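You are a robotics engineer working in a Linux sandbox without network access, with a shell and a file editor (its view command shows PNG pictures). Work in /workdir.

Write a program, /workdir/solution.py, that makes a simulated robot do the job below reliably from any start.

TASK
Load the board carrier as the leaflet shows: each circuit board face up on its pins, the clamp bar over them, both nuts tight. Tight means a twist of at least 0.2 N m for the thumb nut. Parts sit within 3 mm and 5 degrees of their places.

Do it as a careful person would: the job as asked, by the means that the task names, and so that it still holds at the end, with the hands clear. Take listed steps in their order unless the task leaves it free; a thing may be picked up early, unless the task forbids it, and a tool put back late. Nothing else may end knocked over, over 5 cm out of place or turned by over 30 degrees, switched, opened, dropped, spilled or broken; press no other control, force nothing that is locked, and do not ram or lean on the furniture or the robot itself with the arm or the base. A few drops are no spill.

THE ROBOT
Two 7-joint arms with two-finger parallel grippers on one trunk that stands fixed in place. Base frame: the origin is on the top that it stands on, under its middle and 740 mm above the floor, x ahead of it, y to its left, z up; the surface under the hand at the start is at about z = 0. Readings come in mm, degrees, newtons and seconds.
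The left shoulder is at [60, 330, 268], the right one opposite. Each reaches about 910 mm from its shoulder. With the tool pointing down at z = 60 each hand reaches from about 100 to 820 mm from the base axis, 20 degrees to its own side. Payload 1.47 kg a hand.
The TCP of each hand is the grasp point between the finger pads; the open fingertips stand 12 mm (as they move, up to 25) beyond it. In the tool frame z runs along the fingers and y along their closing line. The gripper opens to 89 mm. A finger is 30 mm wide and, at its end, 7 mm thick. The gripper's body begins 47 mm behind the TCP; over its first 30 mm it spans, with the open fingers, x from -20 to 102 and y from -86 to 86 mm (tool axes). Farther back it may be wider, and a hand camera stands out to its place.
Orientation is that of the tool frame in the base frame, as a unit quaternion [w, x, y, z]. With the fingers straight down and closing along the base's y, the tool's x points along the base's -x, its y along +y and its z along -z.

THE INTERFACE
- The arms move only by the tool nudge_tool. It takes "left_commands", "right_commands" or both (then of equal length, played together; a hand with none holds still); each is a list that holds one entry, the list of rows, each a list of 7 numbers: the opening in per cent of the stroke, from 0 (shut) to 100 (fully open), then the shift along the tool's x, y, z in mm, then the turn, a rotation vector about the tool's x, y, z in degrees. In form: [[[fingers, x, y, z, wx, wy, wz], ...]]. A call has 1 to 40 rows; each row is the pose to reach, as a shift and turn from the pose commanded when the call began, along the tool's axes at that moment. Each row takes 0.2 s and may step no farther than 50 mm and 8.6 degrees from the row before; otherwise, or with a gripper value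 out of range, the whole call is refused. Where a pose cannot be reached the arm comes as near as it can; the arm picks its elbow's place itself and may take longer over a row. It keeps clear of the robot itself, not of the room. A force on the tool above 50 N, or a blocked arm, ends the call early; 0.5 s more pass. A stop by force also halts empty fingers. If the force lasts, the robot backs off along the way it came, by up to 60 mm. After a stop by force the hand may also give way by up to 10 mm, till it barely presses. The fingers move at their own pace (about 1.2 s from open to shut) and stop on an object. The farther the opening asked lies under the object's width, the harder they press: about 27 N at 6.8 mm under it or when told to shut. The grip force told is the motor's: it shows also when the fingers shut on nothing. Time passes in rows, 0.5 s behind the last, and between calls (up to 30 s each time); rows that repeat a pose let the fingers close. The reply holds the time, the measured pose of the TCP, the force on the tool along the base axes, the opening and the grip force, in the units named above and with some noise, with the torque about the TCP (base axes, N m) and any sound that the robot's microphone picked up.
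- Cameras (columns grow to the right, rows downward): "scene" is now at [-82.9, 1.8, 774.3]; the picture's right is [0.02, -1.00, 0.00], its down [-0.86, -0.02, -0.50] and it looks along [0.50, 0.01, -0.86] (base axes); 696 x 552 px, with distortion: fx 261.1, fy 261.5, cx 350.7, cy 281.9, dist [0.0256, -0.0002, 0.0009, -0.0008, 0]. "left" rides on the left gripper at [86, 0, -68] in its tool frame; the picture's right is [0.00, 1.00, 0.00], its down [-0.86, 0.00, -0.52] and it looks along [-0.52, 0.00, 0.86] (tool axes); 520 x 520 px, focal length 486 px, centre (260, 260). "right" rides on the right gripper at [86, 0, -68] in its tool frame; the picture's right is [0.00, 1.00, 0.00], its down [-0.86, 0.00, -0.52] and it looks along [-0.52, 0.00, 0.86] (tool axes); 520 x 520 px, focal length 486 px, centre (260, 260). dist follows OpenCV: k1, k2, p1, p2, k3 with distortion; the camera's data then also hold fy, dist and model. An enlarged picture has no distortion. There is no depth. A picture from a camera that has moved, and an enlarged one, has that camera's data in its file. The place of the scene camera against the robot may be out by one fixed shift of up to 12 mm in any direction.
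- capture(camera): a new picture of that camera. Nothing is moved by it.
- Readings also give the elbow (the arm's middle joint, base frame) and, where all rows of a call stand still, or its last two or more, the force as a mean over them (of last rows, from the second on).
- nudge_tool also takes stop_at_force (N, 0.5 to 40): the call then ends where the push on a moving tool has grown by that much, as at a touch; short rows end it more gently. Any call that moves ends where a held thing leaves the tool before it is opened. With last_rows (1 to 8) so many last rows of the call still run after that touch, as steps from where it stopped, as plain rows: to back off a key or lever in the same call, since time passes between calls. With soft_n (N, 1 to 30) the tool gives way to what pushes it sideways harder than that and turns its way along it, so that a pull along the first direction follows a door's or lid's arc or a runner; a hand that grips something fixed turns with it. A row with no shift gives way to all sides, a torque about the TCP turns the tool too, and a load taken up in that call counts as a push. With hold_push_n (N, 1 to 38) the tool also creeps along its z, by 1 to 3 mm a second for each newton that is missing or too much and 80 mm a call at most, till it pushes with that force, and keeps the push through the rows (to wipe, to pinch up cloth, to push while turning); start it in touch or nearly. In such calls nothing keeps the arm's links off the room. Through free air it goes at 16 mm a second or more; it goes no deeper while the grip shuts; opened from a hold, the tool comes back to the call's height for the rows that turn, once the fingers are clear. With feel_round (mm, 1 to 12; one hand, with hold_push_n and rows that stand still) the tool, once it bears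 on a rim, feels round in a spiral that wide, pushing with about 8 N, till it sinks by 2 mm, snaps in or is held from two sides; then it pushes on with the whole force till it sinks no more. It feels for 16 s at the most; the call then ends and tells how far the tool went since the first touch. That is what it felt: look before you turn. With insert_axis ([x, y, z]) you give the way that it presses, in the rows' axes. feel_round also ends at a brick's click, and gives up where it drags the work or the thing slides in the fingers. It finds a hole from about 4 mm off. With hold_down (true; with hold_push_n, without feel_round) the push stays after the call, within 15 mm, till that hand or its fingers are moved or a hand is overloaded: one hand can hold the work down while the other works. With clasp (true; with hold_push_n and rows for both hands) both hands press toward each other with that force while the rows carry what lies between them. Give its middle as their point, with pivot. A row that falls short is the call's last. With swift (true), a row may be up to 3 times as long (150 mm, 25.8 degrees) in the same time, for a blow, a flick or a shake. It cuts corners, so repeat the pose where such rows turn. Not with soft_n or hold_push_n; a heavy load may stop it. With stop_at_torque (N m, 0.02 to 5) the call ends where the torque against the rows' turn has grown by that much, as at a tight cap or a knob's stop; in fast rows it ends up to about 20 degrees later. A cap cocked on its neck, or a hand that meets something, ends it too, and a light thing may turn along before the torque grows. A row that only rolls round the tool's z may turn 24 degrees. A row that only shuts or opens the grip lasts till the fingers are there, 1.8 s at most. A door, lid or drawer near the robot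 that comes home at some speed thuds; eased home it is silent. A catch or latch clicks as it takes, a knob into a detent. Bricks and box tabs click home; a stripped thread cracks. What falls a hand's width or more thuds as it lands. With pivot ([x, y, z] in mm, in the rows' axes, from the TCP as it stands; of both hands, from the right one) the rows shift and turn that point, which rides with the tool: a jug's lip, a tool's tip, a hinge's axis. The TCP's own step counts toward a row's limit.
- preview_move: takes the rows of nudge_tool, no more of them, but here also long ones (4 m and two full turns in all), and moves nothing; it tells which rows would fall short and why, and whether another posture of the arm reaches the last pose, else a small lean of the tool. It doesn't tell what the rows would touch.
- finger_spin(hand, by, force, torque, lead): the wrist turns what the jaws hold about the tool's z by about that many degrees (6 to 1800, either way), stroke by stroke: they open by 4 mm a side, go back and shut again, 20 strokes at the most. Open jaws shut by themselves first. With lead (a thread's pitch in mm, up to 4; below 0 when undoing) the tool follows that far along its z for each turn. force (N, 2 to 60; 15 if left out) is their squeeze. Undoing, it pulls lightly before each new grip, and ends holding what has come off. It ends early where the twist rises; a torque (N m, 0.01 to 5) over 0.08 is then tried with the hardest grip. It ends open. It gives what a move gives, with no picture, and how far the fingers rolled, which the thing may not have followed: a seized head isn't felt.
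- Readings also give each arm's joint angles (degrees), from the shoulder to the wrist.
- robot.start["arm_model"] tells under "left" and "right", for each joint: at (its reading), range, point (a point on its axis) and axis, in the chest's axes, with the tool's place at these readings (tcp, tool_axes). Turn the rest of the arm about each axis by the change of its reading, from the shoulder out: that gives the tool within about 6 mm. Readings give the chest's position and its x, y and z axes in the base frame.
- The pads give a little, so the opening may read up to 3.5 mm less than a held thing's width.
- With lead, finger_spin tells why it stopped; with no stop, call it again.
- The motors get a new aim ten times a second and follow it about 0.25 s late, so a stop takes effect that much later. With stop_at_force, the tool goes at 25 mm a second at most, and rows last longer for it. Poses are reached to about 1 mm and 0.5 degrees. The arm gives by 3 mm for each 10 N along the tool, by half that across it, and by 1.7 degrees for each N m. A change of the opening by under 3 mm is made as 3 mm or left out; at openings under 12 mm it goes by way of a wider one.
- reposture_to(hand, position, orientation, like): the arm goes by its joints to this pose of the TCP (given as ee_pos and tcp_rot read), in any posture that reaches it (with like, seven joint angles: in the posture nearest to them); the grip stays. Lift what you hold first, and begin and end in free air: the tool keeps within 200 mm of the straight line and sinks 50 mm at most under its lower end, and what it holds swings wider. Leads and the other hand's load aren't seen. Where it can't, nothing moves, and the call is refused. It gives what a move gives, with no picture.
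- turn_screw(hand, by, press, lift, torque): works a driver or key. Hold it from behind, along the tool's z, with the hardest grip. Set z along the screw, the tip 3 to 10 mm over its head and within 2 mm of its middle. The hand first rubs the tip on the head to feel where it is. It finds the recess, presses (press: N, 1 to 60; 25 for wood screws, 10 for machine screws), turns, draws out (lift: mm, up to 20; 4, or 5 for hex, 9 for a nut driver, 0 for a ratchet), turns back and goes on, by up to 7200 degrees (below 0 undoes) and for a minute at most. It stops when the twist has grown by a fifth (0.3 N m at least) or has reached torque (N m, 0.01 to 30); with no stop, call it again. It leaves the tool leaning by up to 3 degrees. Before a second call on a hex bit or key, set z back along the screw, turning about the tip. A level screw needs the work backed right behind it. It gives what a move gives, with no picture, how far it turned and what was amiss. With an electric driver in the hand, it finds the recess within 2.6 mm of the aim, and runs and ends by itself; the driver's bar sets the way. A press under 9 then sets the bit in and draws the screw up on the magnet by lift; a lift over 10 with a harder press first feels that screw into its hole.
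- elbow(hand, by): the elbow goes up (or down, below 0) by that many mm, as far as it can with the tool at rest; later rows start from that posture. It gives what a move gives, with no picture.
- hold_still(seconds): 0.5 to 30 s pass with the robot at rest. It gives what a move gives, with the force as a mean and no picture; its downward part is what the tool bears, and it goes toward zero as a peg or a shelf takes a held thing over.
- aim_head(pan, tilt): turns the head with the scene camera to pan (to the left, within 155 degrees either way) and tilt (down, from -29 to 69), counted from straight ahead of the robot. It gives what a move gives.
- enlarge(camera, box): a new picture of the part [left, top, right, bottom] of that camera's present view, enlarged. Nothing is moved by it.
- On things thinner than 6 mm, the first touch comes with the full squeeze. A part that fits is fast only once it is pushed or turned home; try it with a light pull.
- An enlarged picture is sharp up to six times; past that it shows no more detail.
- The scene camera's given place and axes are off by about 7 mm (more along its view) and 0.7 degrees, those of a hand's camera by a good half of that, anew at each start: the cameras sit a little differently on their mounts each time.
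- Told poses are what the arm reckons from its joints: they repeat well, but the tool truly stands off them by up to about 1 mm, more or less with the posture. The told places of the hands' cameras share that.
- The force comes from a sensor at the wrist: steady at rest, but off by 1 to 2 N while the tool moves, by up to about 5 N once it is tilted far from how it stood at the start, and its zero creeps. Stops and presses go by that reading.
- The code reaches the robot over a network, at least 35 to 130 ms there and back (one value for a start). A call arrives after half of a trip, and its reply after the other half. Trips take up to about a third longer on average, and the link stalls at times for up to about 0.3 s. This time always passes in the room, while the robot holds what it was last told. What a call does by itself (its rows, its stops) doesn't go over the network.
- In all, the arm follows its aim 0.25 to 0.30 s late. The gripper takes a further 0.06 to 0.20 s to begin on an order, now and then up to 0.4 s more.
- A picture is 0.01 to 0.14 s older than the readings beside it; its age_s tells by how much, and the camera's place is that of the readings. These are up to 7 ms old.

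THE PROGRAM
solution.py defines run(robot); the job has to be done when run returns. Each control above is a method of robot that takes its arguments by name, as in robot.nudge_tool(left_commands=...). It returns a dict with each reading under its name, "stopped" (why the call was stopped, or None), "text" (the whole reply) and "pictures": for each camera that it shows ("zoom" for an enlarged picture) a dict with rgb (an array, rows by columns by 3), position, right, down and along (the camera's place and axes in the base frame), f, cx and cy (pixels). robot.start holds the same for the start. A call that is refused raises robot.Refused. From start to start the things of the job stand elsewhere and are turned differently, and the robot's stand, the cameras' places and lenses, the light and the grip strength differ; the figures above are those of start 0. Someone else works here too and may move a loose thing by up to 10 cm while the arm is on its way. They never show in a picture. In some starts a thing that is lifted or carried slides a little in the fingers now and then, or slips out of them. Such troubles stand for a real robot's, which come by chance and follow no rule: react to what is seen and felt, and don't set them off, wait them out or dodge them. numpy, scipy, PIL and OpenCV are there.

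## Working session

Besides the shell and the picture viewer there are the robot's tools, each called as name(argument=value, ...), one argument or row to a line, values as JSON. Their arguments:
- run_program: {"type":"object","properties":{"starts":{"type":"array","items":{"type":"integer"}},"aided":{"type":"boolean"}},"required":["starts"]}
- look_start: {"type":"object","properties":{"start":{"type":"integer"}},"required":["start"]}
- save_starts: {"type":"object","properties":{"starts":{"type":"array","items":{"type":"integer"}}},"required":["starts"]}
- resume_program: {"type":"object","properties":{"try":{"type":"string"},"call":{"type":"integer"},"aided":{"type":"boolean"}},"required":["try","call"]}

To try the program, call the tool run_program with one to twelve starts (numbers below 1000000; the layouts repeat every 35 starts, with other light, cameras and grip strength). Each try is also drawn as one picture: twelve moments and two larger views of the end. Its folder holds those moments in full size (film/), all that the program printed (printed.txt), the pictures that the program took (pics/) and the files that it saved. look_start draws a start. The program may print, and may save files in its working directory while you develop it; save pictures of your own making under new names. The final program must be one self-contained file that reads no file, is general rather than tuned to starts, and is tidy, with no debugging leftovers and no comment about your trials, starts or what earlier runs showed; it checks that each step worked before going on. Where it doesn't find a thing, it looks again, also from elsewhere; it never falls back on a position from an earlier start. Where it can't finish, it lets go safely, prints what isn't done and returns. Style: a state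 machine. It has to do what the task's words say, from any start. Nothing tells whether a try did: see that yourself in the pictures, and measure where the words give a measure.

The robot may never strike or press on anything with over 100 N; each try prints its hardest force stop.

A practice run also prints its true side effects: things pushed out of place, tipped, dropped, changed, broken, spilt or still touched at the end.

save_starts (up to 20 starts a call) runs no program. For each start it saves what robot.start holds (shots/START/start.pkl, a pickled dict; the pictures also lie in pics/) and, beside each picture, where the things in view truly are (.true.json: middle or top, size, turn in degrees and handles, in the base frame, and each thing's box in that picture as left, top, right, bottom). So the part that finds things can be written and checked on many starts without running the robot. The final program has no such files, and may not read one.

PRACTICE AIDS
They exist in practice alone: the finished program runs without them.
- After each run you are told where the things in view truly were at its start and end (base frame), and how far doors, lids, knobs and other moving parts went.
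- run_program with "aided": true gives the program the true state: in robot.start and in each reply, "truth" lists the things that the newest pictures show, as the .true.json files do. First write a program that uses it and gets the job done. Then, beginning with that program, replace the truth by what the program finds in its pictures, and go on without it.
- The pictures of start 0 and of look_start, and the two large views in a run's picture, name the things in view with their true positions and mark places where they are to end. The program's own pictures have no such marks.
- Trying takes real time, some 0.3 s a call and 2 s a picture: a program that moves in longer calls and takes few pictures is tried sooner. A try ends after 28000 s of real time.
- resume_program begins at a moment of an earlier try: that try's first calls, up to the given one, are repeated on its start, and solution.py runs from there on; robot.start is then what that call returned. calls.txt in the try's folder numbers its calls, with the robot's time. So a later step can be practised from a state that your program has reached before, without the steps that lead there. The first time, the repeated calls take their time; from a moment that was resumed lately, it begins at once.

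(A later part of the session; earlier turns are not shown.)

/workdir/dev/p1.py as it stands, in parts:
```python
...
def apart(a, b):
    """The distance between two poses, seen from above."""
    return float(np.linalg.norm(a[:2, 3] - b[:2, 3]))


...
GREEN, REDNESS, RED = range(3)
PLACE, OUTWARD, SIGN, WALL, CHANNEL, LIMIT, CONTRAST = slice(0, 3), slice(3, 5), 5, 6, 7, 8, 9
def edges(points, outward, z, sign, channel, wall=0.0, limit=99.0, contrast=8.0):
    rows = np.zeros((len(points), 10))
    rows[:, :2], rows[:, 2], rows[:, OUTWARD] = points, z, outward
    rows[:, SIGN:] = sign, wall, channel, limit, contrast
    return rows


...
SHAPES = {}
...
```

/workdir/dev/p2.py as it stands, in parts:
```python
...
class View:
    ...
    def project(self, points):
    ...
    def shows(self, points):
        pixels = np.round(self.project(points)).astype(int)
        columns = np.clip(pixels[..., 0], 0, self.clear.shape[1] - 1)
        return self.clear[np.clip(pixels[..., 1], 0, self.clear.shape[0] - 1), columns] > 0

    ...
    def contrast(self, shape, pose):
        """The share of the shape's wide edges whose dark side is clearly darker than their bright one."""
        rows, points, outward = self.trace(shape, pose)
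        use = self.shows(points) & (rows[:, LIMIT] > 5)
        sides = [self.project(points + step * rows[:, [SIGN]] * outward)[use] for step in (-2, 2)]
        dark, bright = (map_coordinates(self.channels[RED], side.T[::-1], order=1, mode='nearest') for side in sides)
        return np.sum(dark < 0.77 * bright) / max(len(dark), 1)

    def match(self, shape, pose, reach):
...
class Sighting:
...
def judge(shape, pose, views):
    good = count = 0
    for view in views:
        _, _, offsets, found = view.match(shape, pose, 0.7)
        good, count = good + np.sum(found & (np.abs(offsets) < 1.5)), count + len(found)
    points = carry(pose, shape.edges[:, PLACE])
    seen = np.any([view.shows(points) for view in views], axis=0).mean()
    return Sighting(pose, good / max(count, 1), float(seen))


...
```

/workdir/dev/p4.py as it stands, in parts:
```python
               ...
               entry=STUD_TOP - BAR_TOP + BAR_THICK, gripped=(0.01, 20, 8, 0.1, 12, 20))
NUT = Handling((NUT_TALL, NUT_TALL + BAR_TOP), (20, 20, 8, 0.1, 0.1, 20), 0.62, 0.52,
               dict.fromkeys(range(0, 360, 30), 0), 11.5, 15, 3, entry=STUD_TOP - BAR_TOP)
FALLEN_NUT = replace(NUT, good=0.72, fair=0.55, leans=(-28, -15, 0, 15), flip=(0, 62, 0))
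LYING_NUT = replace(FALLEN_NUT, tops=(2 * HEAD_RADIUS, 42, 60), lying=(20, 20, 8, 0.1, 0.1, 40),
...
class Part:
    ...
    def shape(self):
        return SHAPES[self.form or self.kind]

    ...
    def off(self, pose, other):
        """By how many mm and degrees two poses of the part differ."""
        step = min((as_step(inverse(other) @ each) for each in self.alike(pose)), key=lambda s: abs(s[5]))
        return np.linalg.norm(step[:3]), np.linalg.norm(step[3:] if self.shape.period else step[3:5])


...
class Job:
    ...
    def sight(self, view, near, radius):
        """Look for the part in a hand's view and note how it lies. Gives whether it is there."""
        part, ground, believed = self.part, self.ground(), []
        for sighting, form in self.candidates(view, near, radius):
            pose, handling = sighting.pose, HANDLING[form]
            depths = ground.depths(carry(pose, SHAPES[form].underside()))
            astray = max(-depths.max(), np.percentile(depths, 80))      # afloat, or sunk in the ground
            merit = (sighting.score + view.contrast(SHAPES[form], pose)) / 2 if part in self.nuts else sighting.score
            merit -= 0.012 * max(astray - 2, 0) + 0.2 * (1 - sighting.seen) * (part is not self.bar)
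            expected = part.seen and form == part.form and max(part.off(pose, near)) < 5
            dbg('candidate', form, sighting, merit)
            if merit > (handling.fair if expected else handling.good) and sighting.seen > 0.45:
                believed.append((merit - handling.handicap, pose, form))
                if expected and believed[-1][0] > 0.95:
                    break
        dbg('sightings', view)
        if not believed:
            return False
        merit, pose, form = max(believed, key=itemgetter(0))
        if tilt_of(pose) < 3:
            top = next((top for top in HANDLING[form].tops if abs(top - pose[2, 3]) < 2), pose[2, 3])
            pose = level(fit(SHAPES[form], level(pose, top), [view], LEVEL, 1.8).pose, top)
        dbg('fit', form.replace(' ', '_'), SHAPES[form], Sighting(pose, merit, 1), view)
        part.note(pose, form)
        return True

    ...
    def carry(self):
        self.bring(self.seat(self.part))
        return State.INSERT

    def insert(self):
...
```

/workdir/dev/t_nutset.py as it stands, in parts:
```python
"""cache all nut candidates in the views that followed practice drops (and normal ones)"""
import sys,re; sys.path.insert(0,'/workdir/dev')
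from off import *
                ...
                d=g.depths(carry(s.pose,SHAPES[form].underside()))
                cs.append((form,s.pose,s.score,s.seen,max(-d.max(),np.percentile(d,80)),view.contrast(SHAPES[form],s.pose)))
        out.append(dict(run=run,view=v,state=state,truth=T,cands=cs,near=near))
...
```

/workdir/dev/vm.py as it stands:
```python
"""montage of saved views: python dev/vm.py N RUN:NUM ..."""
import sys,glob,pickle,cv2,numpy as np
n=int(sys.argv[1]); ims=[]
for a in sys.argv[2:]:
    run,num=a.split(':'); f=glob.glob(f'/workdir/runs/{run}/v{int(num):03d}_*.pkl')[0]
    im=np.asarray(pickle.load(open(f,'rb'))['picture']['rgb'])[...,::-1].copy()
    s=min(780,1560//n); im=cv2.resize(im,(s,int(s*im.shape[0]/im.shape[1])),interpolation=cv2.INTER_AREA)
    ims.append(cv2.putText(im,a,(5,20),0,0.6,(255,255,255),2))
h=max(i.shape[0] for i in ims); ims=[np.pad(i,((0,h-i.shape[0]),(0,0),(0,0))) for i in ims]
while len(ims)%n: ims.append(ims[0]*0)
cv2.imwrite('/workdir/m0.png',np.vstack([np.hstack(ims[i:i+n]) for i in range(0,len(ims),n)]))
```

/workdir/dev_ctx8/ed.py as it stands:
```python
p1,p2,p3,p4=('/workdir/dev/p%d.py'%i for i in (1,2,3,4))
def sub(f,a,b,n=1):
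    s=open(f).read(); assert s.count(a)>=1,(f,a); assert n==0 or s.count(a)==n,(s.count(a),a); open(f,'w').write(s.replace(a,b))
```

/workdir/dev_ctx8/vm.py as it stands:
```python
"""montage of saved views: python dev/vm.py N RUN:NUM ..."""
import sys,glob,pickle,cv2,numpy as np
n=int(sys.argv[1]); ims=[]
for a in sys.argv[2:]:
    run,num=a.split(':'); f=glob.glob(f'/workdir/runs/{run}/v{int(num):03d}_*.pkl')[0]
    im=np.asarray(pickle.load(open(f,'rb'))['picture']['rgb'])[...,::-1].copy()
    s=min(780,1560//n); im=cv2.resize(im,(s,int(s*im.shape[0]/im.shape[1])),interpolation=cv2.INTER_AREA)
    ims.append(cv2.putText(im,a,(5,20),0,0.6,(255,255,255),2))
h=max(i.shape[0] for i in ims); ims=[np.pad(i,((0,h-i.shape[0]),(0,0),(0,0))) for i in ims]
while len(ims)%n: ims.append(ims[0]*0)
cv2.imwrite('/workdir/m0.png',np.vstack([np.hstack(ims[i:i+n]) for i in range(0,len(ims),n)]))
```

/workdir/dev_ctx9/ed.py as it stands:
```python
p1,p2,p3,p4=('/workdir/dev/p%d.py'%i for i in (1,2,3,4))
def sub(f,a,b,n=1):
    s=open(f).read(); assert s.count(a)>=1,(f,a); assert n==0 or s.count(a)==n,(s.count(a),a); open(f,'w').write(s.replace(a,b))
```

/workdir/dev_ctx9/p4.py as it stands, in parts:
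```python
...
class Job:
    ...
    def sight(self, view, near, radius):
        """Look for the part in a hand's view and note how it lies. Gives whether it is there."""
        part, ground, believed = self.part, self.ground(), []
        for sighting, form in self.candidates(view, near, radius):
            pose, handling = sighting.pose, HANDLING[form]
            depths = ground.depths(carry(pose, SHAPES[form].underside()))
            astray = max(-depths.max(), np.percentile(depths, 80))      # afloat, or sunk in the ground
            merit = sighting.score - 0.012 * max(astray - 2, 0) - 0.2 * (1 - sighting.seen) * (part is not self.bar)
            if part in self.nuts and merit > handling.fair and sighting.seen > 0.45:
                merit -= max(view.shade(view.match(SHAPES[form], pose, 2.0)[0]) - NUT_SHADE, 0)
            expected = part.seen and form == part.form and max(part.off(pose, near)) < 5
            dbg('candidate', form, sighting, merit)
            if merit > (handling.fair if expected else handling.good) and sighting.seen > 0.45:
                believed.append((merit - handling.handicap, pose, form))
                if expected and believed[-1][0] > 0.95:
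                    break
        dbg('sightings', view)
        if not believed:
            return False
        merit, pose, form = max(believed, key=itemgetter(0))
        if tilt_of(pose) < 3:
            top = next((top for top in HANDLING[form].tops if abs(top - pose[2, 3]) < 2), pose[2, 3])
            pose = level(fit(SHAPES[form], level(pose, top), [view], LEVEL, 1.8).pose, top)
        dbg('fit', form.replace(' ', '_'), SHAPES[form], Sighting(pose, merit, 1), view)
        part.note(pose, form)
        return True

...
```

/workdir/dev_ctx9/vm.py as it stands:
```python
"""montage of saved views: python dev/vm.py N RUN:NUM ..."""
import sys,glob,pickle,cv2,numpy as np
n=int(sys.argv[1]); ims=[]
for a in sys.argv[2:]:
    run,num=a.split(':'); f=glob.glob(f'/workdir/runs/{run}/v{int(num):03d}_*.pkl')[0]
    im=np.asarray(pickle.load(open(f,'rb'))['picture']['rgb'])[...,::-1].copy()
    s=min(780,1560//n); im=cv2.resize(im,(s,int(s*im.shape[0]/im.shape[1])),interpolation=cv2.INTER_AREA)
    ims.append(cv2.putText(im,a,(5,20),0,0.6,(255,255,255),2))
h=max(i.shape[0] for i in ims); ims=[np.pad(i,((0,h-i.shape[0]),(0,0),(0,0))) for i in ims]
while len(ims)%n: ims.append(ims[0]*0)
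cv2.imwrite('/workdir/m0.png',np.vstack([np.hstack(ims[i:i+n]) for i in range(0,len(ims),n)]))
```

View /workdir/m0.png

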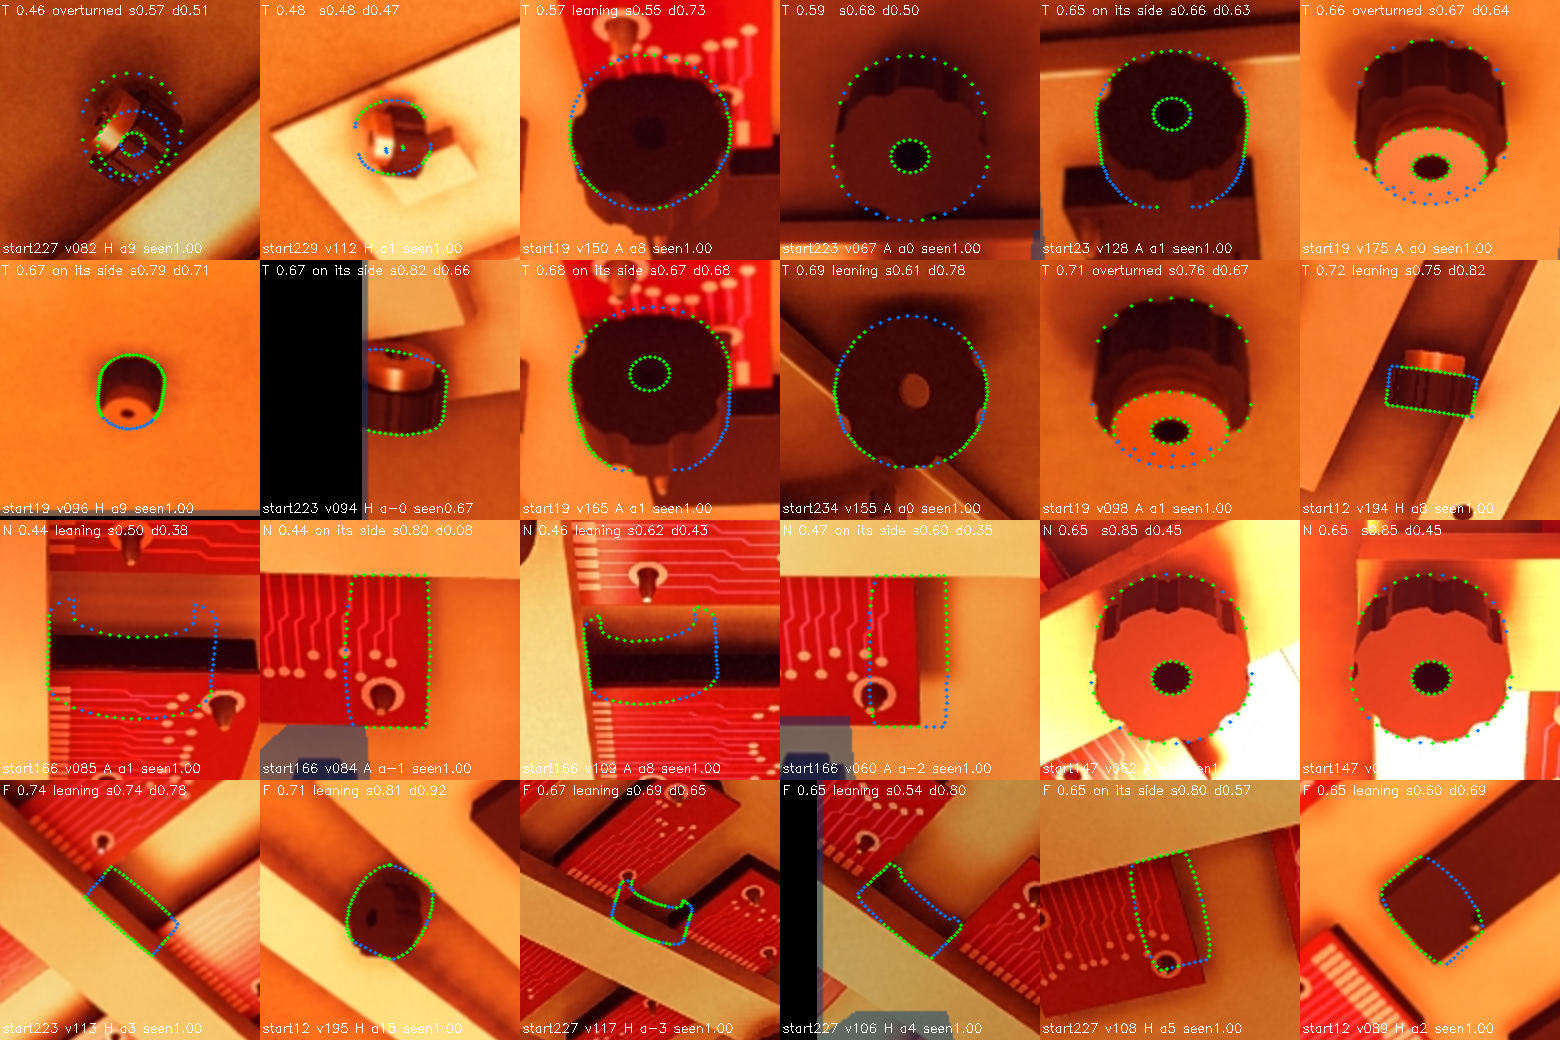

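```bash
cd /workdir; cat > /tmp/e.py <<'E'
import sys; sys.path.insert(0,'/workdir/dev')
from ed import *
sub(p2,'''    points = carry(pose, shape.edges[:, PLACE])
    seen = np.any([view.shows(points) for view in views], axis=0).mean()
    return Sighting(pose, good / max(count, 1), float(seen))
''','''    score, points = good / max(count, 1), carry(pose, shape.edges[:, PLACE])
    if isinstance(shape, LyingNut):     # its edges alone look like those of any shadow
        score = (score + np.mean([view.contrast(shape, pose) for view in views])) / 2
    return Sighting(pose, score, float(np.any([view.shows(points) for view in views], axis=0).mean()))
''')
sub(p2,'''        """The share of the shape's wide edges whose dark side is clearly darker than their bright one."""''','''        """The share of a dark shape's outline along which it is clearly darker than what is beside it."""''')
sub(p2,'''        sides = [self.project(points + step * rows[:, [SIGN]] * outward)[use] for step in (-2, 2)]
        dark, bright = (map_coordinates(self.channels[RED], side.T[::-1], order=1, mode='nearest') for side in sides)
        return np.sum(dark < 0.77 * bright) / max(len(dark), 1)
''','''        inner, outer = (map_coordinates(self.channels[RED], self.project(points + step * outward)[use].T[::-1],
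                                        order=1, mode='nearest') for step in (-2, 2))
        return np.sum(inner < 0.77 * outer) / max(len(inner), 1)
''')
sub(p4,'''            merit = (sighting.score + view.contrast(SHAPES[form], pose)) / 2 if part in self.nuts else sighting.score
            merit -= 0.012 * max(astray - 2, 0) + 0.2 * (1 - sighting.seen) * (part is not self.bar)
            expected = part.seen and form == part.form and max(part.off(pose, near)) < 5
''','''            merit = sighting.score - 0.012 * max(astray - 2, 0) - 0.2 * (1 - sighting.seen) * (part is not self.bar)
            expected = part.seen and (apart(pose, near) < 12 if part in self.nuts else
                                      form == part.form and max(part.off(pose, near)) < 5)
''')
sub(p4,"(20, 20, 8, 0.1, 0.1, 20), 0.62, 0.52,","(20, 20, 8, 0.1, 0.1, 20), 0.74, 0.52,")
sub(p4,"FALLEN_NUT = replace(NUT, good=0.72, fair=0.55, leans","FALLEN_NUT = replace(NUT, leans")
E
python /tmp/e.py; sed -i 's/,view.contrast(SHAPES\[form\],s.pose)))/,s.score))/' dev/t_nutset.py; grep -n "part.seen\|\.seen" dev/p4.py | head -40
```

```text
96:        self.place, self.form, self.seen = place, form, True
330:            if sighting.score > 0.85 and sighting.seen > 0.5 and all(apart(sighting.pose, r) > 24 for r in rivals):
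338:                part.seen = False
348:            dbg('print', 'review', board.name, sighting.score, sighting.seen, board.off(sighting.pose, self.seat(board)))
358:                                                   if other is not part and (other.done or other.seen)])
376:            merit = sighting.score - 0.012 * max(astray - 2, 0) - 0.2 * (1 - sighting.seen) * (part is not self.bar)
377:            expected = part.seen and (apart(pose, near) < 12 if part in self.nuts else
380:            if merit > (handling.fair if expected else handling.good) and sighting.seen > 0.45:
419:        self.part.seen = False
434:        return State.APPROACH if self.part.seen else State.HUNT
687:        part.place, part.seen = level(arm.pose @ self.in_hand, HANDLING[part.kind].tops[0]), False
782:                self.part.seen = False
795:        return State.APPROACH if self.part and self.part.seen and self.setbacks % 3 else State.SURVEY
```

```bash
cd /workdir; grep -n -E "TRUTH|DROPPED|cands|Not done|^[a-z_]*:|review|STATE (REVIEW|GRASP|TURN)" runs/032_start238/log.txt | cut -c1-210 | sed -n '/DROPPED clamp/,$p' | head -50
```

```text
323:DROPPED clamp bar [334.1   7.7 110.4] t 0.9206288433396062
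324:carry: dropped
330:   TRUTH  clamp bar [356.0, 49.0, 37.0] -88.0 48 [23.0, 52.0]
337:   cands v055_right [('bar_on_its_side', 354, 26, 28, 0, 0.96, 0.72), ('bar_on_its_side', 354, 24, 27, 0, 0.95, 0.71), ('bar_askew', 358, 30, 35, 19, 0.66, 0.66), ('bar_askew', 269, 53, 48, 6, 0.63, 0.63)]
342:   cands v056_left [('bar_on_its_side', 435, 49, 40, 1, 0.67, 0.67), ('bar_on_its_side', 435, 47, 37, 2, 0.63, 0.63), ('bar', 428, 53, 45, 2, 0.6, 0.6), ('bar_on_its_side', 437, -14, 36, 2, 0.57, 0.57)]
346:   cands v057_left [('bar_on_its_side', 336, 49, 67, 0, 0.99, 0.99), ('bar_on_its_side', 338, 37, 65, 2, 0.92, 0.92), ('bar_on_its_side', 337, 10, 68, 0, 0.79, 0.79), ('bar_on_its_side', 254, 32, 42, 2, 0.7
353:   cands v058_left [('bar', 359, 34, 22, 0, 0.82, 0.69), ('bar', 359, 34, 21, 0, 0.82, 0.68), ('bar_askew', 359, 34, 20, 7, 0.84, 0.68), ('bar_askew', 359, 34, 19, 7, 0.84, 0.68)]
354:approach: the clamp bar isn't where it was
366:   cands v063_right [('bar_on_its_side', 332, 60, 72, 1, 0.97, 0.97), ('bar_on_its_side', 334, 60, 69, 2, 0.96, 0.96), ('bar_on_its_side', 331, 59, 73, 0, 0.96, 0.72), ('bar_on_its_side', 340, -86, 70, 2, 0
374:   cands v064_left [('bar', 359, 51, 19, 0, 0.82, 0.66), ('bar', 359, 51, 19, 0, 0.82, 0.65), ('bar_askew', 359, 53, 18, 13, 0.87, 0.69), ('bar_askew', 359, 51, 18, 4, 0.86, 0.68)]
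375:approach: the clamp bar isn't where it was
387:   cands v069_left [('bar_askew', 357, 32, 43, 10, 0.83, 0.83), ('bar', 357, 32, 43, 0, 0.76, 0.76), ('bar_askew', 357, 47, 42, 10, 0.8, 0.8), ('bar', 357, 48, 42, 1, 0.67, 0.67)]
394:   cands v070_left [('bar_askew', 359, 32, 45, 16, 0.78, 0.78), ('bar_askew', 359, 32, 44, 10, 0.78, 0.78), ('bar_askew', 359, 32, 44, 10, 0.78, 0.78), ('bar_askew', 359, 32, 45, 16, 0.77, 0.77)]
396:STATE GRASP clamp bar t=346 call 246
402:grasp: the clamp bar isn't between the fingers
411:   cands v072_left [('bar', 360, 26, 50, 0, 0.84, 0.84), ('bar', 360, 26, 50, 0, 0.84, 0.84), ('bar_askew', 359, 27, 46, 9, 0.86, 0.86), ('bar_askew', 359, 27, 46, 10, 0.85, 0.85)]
418:   cands v073_left [('bar', 356, 36, 28, 0, 0.86, 0.81), ('bar', 356, 36, 28, 0, 0.86, 0.8), ('bar_askew', 356, 36, 29, 3, 0.87, 0.83), ('bar_askew', 356, 36, 29, 4, 0.87, 0.82)]
425:   cands v074_left [('bar', 356, 37, 27, 0, 0.86, 0.79), ('bar', 356, 37, 27, 0, 0.86, 0.79), ('bar', 356, 37, 27, 0, 0.86, 0.79), ('bar', 356, 37, 27, 0, 0.86, 0.79)]
427:STATE GRASP clamp bar t=375 call 264
432:grasp: the clamp bar has been moved
441:   cands v076_left [('bar_askew', 355, 56, 34, 8, 0.82, 0.82), ('bar', 356, 21, 33, 0, 0.77, 0.77), ('bar', 356, 21, 33, 0, 0.77, 0.77), ('bar_askew', 356, 21, 33, 1, 0.79, 0.79)]
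449:   cands v077_right [('bar', 356, 49, 45, 0, 0.77, 0.77), ('bar_askew', 356, 49, 44, 12, 0.82, 0.82), ('bar_askew', 356, 49, 44, 4, 0.82, 0.82), ('bar_askew', 356, 49, 43, 8, 0.81, 0.81)]
451:STATE GRASP clamp bar t=398 call 279
457:grasp: the clamp bar isn't between the fingers
471:   cands v083_right [('bar_on_its_side', 228, 71, 55, 3, 0.71, 0.53), ('bar_askew', 253, 50, 32, 32, 0.54, 0.54), ('bar_askew', 255, -14, 35, 32, 0.5, 0.5), ('bar_on_its_side', 295, -158, 30, 0, 0.44, 0.44)
476:   cands v084_left [('bar', 276, 21, 38, 0, 0.61, 0.61), ('bar', 276, 21, 39, 1, 0.61, 0.61), ('bar_askew', 276, 26, 37, 12, 0.62, 0.62), ('bar_askew', 274, 24, 31, 12, 0.62, 0.61)]
481:   cands v085_right [('bar_on_its_side', 568, 20, 28, 0, 0.91, 0.91), ('bar_on_its_side', 566, -50, 28, 0, 0.74, 0.74), ('bar_on_its_side', 560, -3, 55, 0, 0.95, 0.65), ('bar_on_its_side', 565, -75, 28, 0, 
484:approach: the clamp bar seems out of reach
496:   cands v090_left [('bar', 453, 92, 12, 0, 0.22, 0.22), ('bar_askew', 451, 155, 16, 3, 0.23, 0.23), ('bar_askew', 452, 84, 29, 5, 0.25, 0.21), ('bar_on_its_side', 428, 126, -16, 5, 0.79, 0.1)]
501:   cands v091_right [('bar', 323, -171, 24, 0, 0.51, 0.51), ('bar', 324, -170, 25, 0, 0.5, 0.5), ('bar_on_its_side', 343, -146, 55, 0, 0.44, 0.44), ('bar', 229, -349, 29, 0, 0.44, 0.43)]
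506:   cands v092_left [('bar', 268, 168, 49, 2, 0.66, 0.66), ('bar', 268, 168, 50, 2, 0.66, 0.66), ('bar_askew', 268, 168, 48, 5, 0.71, 0.71), ('bar_askew', 268, 168, 48, 12, 0.7, 0.7)]
513:   cands v093_left [('bar', 276, 171, 36, 0, 0.45, 0.45), ('bar_askew', 276, 171, 35, 1, 0.45, 0.45), ('bar_askew', 276, 171, 35, 1, 0.45, 0.45), ('bar_askew', 275, 171, 36, 0, 0.44, 0.44)]
514:approach: the clamp bar isn't where it was
526:   cands v098_right [('bar_on_its_side', 325, -194, 36, 2, 0.57, 0.57), ('bar', 308, -196, 12, 0, 0.5, 0.47), ('bar_askew', 318, -201, 29, 3, 0.52, 0.52), ('bar', 225, -385, 29, 2, 0.46, 0.44)]
531:   cands v099_left [('bar_on_its_side', 259, 413, 40, 4, 0.47, 0.47), ('bar', 263, 414, 27, 1, 0.43, 0.43), ('bar_on_its_side', 265, 247, 37, 1, 0.41, 0.41), ('bar', 272, 247, 34, 1, 0.4, 0.4)]
537:   cands v100_right [('bar_on_its_side', 576, -140, 26, 0, 0.36, 0.36), ('bar_askew', 584, -121, 21, 18, 0.39, 0.36), ('bar_on_its_side', 425, -136, 27, 3, 0.31, 0.27), ('bar', 577, -139, 6, 0, 0.29, 0.24)]
542:   cands v101_left [('bar_askew', 615, 231, 22, 17, 0.36, 0.32), ('bar_askew', 568, 257, 41, 11, 0.07, -0.23)]
547:   cands v102_right [('bar', 219, -368, 7, 2, 0.66, 0.58), ('bar_on_its_side', 218, -372, 28, 0, 0.57, 0.55), ('bar_askew', 219, -368, 5, 10, 0.71, 0.59), ('bar_on_its_side', 370, -512, 28, 0, 0.5, 0.5)]
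552:   cands v103_left [('bar', 273, 400, 13, 2, 0.62, 0.56), ('bar', 272, 400, 7, 1, 0.65, 0.54), ('bar_askew', 273, 400, 12, 2, 0.63, 0.57), ('bar_askew', 272, 400, 8, 2, 0.63, 0.53)]
557:   cands v104_right [('bar_on_its_side', 155, -540, 28, 0, 0.49, 0.49), ('bar_askew', 323, -337, 10, 25, 0.56, 0.49), ('bar_askew', 296, -345, 10, 25, 0.46, 0.39), ('bar', 306, -357, 38, 1, 0.51, 0.3)]
562:   cands v105_left [('bar_on_its_side', 144, 567, 28, 0, 0.39, 0.39), ('bar', 124, 569, 12, 0, 0.33, 0.33), ('bar_askew', 126, 564, 21, 3, 0.37, 0.37), ('bar_on_its_side', 113, 567, 28, 0, 0.32, 0.32)]
568:   cands v106_right [('bar', 605, -564, 12, 0, 0.47, 0.47), ('bar_on_its_side', 573, -544, 28, 0, 0.46, 0.46), ('bar_askew', 607, -564, 20, 18, 0.53, 0.5), ('bar_on_its_side', 608, -544, 28, 0, 0.44, 0.44)]
573:   cands v107_left [('bar_on_its_side', 578, 567, 28, 0, 0.48, 0.48), ('bar_askew', 580, 567, 19, 7, 0.45, 0.45), ('bar_on_its_side', 605, 567, 28, 0, 0.38, 0.38), ('bar', 600, 570, 13, 1, 0.38, 0.38)]
574:hunt: the clamp bar isn't seen anywhere
586:   cands v112_left [('bar_on_its_side', 340, 56, 60, 0, 0.97, 0.97), ('bar_on_its_side', 340, 56, 61, 0, 0.97, 0.97), ('bar_on_its_side', 338, 86, 61, 0, 0.83, 0.83), ('bar_on_its_side', 338, 108, 60, 0, 0.
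593:   cands v113_left [('bar', 358, 34, 29, 0, 0.81, 0.77), ('bar', 358, 34, 29, 0, 0.81, 0.77), ('bar_askew', 358, 34, 29, 2, 0.83, 0.79), ('bar_askew', 358, 34, 29, 2, 0.83, 0.78)]
601:   cands v114_right [('bar_askew', 357, 52, 40, 5, 0.81, 0.81), ('bar_askew', 356, 52, 40, 4, 0.79, 0.79), ('bar', 356, 52, 39, 0, 0.73, 0.73), ('bar', 356, 52, 39, 0, 0.72, 0.72)]
609:   cands v115_left [('bar', 358, 32, 41, 0, 0.83, 0.83), ('bar', 358, 32, 41, 0, 0.83, 0.83), ('bar_askew', 358, 32, 41, 2, 0.84, 0.84), ('bar_askew', 358, 32, 41, 5, 0.84, 0.84)]
616:   cands v116_left [('bar_askew', 357, 48, 40, 7, 0.85, 0.85), ('bar_askew', 357, 48, 39, 3, 0.84, 0.84), ('bar', 358, 32, 39, 0, 0.78, 0.78), ('bar', 358, 32, 39, 0, 0.78, 0.78)]
624:   cands v117_right [('bar_askew', 358, 46, 30, 10, 0.86, 0.82), ('bar_askew', 358, 45, 30, 10, 0.85, 0.82), ('bar', 358, 49, 31, 0, 0.79, 0.77), ('bar_askew', 358, 47, 30, 13, 0.84, 0.81)]
```

```bash
cd /workdir; sed -n '395,403p;450,458p' runs/032_start238/log.txt | cut -c1-200; grep -h "TRUTH  clamp" runs/02[89]*/log.txt runs/032*/log.txt; python dev/vm.py 3 032_start238:58 032_start238:70 032_start238:71
```

```text
   fit bar_askew v070_left [358.78  32.43  44.87] yaw 92.64 tilt 15.84 score 0.73 seen 1.00
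STATE GRASP clamp bar t=346 call 246
   move [369.7  33.1  83.3] err [ 0.24 -0.22  0.1  -0.05 -0.18  0.01] F [ 0.1  0.  -0.3] T [ 0.    0.02 -0.01] o 36.8  
   move [363.1  32.7  60.2] err [ 0.28 -0.21 -0.31 -0.05 -0.18  0.01] F [0.2 0.4 0.2] T [-0.05  0.02  0.01] o 36.8  
   fit between v071_left [359.12  32.41  43.23] yaw 92.66 tilt 15.82 score 0.74 seen 0.32
   bite 9.271788756311194
   grip 19.0 -> 22.9 10.6 F [-3.6  1.2  6.2] 
grasp: the clamp bar isn't between the fingers
STATE RECOVER clamp bar t=353 call 250
   fit bar_askew v077_right [356.43  48.67  43.51] yaw 92.72 tilt 12.40 score 0.77 seen 1.00
STATE GRASP clamp bar t=398 call 279
   move [366.1  36.8  84.8] err [-0.05  0.    0.11 -0.27 -0.16 -0.05] F [-0.8  0.   0. ] T [-0.02 -0.11 -0.05] o 36.8  
   move [360.8  42.6  62.1] err [ 0.3  -0.17  0.21 -0.19 -0.24 -0.03] F [-0.9  0.   0.5] T [-0.05 -0.13 -0.04] o 36.8  
   fit between v078_right [356.25  48.65  42.52] yaw 92.74 tilt 12.39 score 0.78 seen 0.28
   bite 8.704941931310099
   grip 19.0 -> 22.9 9.3 F [-4.1 -1.6  6.5] 
grasp: the clamp bar isn't between the fingers
STATE RECOVER clamp bar t=406 call 283
   TRUTH  clamp bar [430.0, 40.0, 6.0] -81.0 0 [0.0, 12.0]
   TRUTH  clamp bar [290.0, -42.0, 32.0] -97.0 19 [22.0, 43.0]
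   TRUTH  clamp bar [438.0, 215.0, 14.0] -92.0 90 [0.0, 28.0]
   TRUTH  clamp bar [338.0, -59.0, 33.0] -92.0 90 [9.0, 57.0]
   TRUTH  clamp bar [397.0, -79.0, 6.0] -97.0 180 [0.0, 12.0]
   TRUTH  clamp bar [403.0, 48.0, 33.0] -87.0 19 [23.0, 43.0]
   TRUTH  clamp bar [373.0, 83.0, 34.0] -87.0 2 [21.0, 47.0]
   TRUTH  clamp bar [461.0, 68.0, 6.0] 92.0 180 [0.0, 12.0]
   TRUTH  clamp bar [385.0, -64.0, 11.0] 83.0 21 [0.0, 21.0]
   TRUTH  clamp bar [413.0, 34.0, 11.0] -93.0 173 [0.0, 23.0]
   TRUTH  clamp bar [426.0, 171.0, 6.0] -93.0 180 [0.0, 12.0]
   TRUTH  clamp bar [281.0, 1.0, 37.0] -90.0 35 [22.0, 52.0]
   TRUTH  clamp bar [292.0, 57.0, 33.0] -25.0 3 [20.0, 46.0]
   TRUTH  clamp bar [356.0, 49.0, 37.0] -88.0 48 [23.0, 52.0]
   TRUTH  clamp bar [384.0, -16.0, 6.0] -92.0 0 [0.0, 12.0]
   TRUTH  clamp bar [448.0, 34.0, 14.0] -88.0 90 [0.0, 28.0]
```

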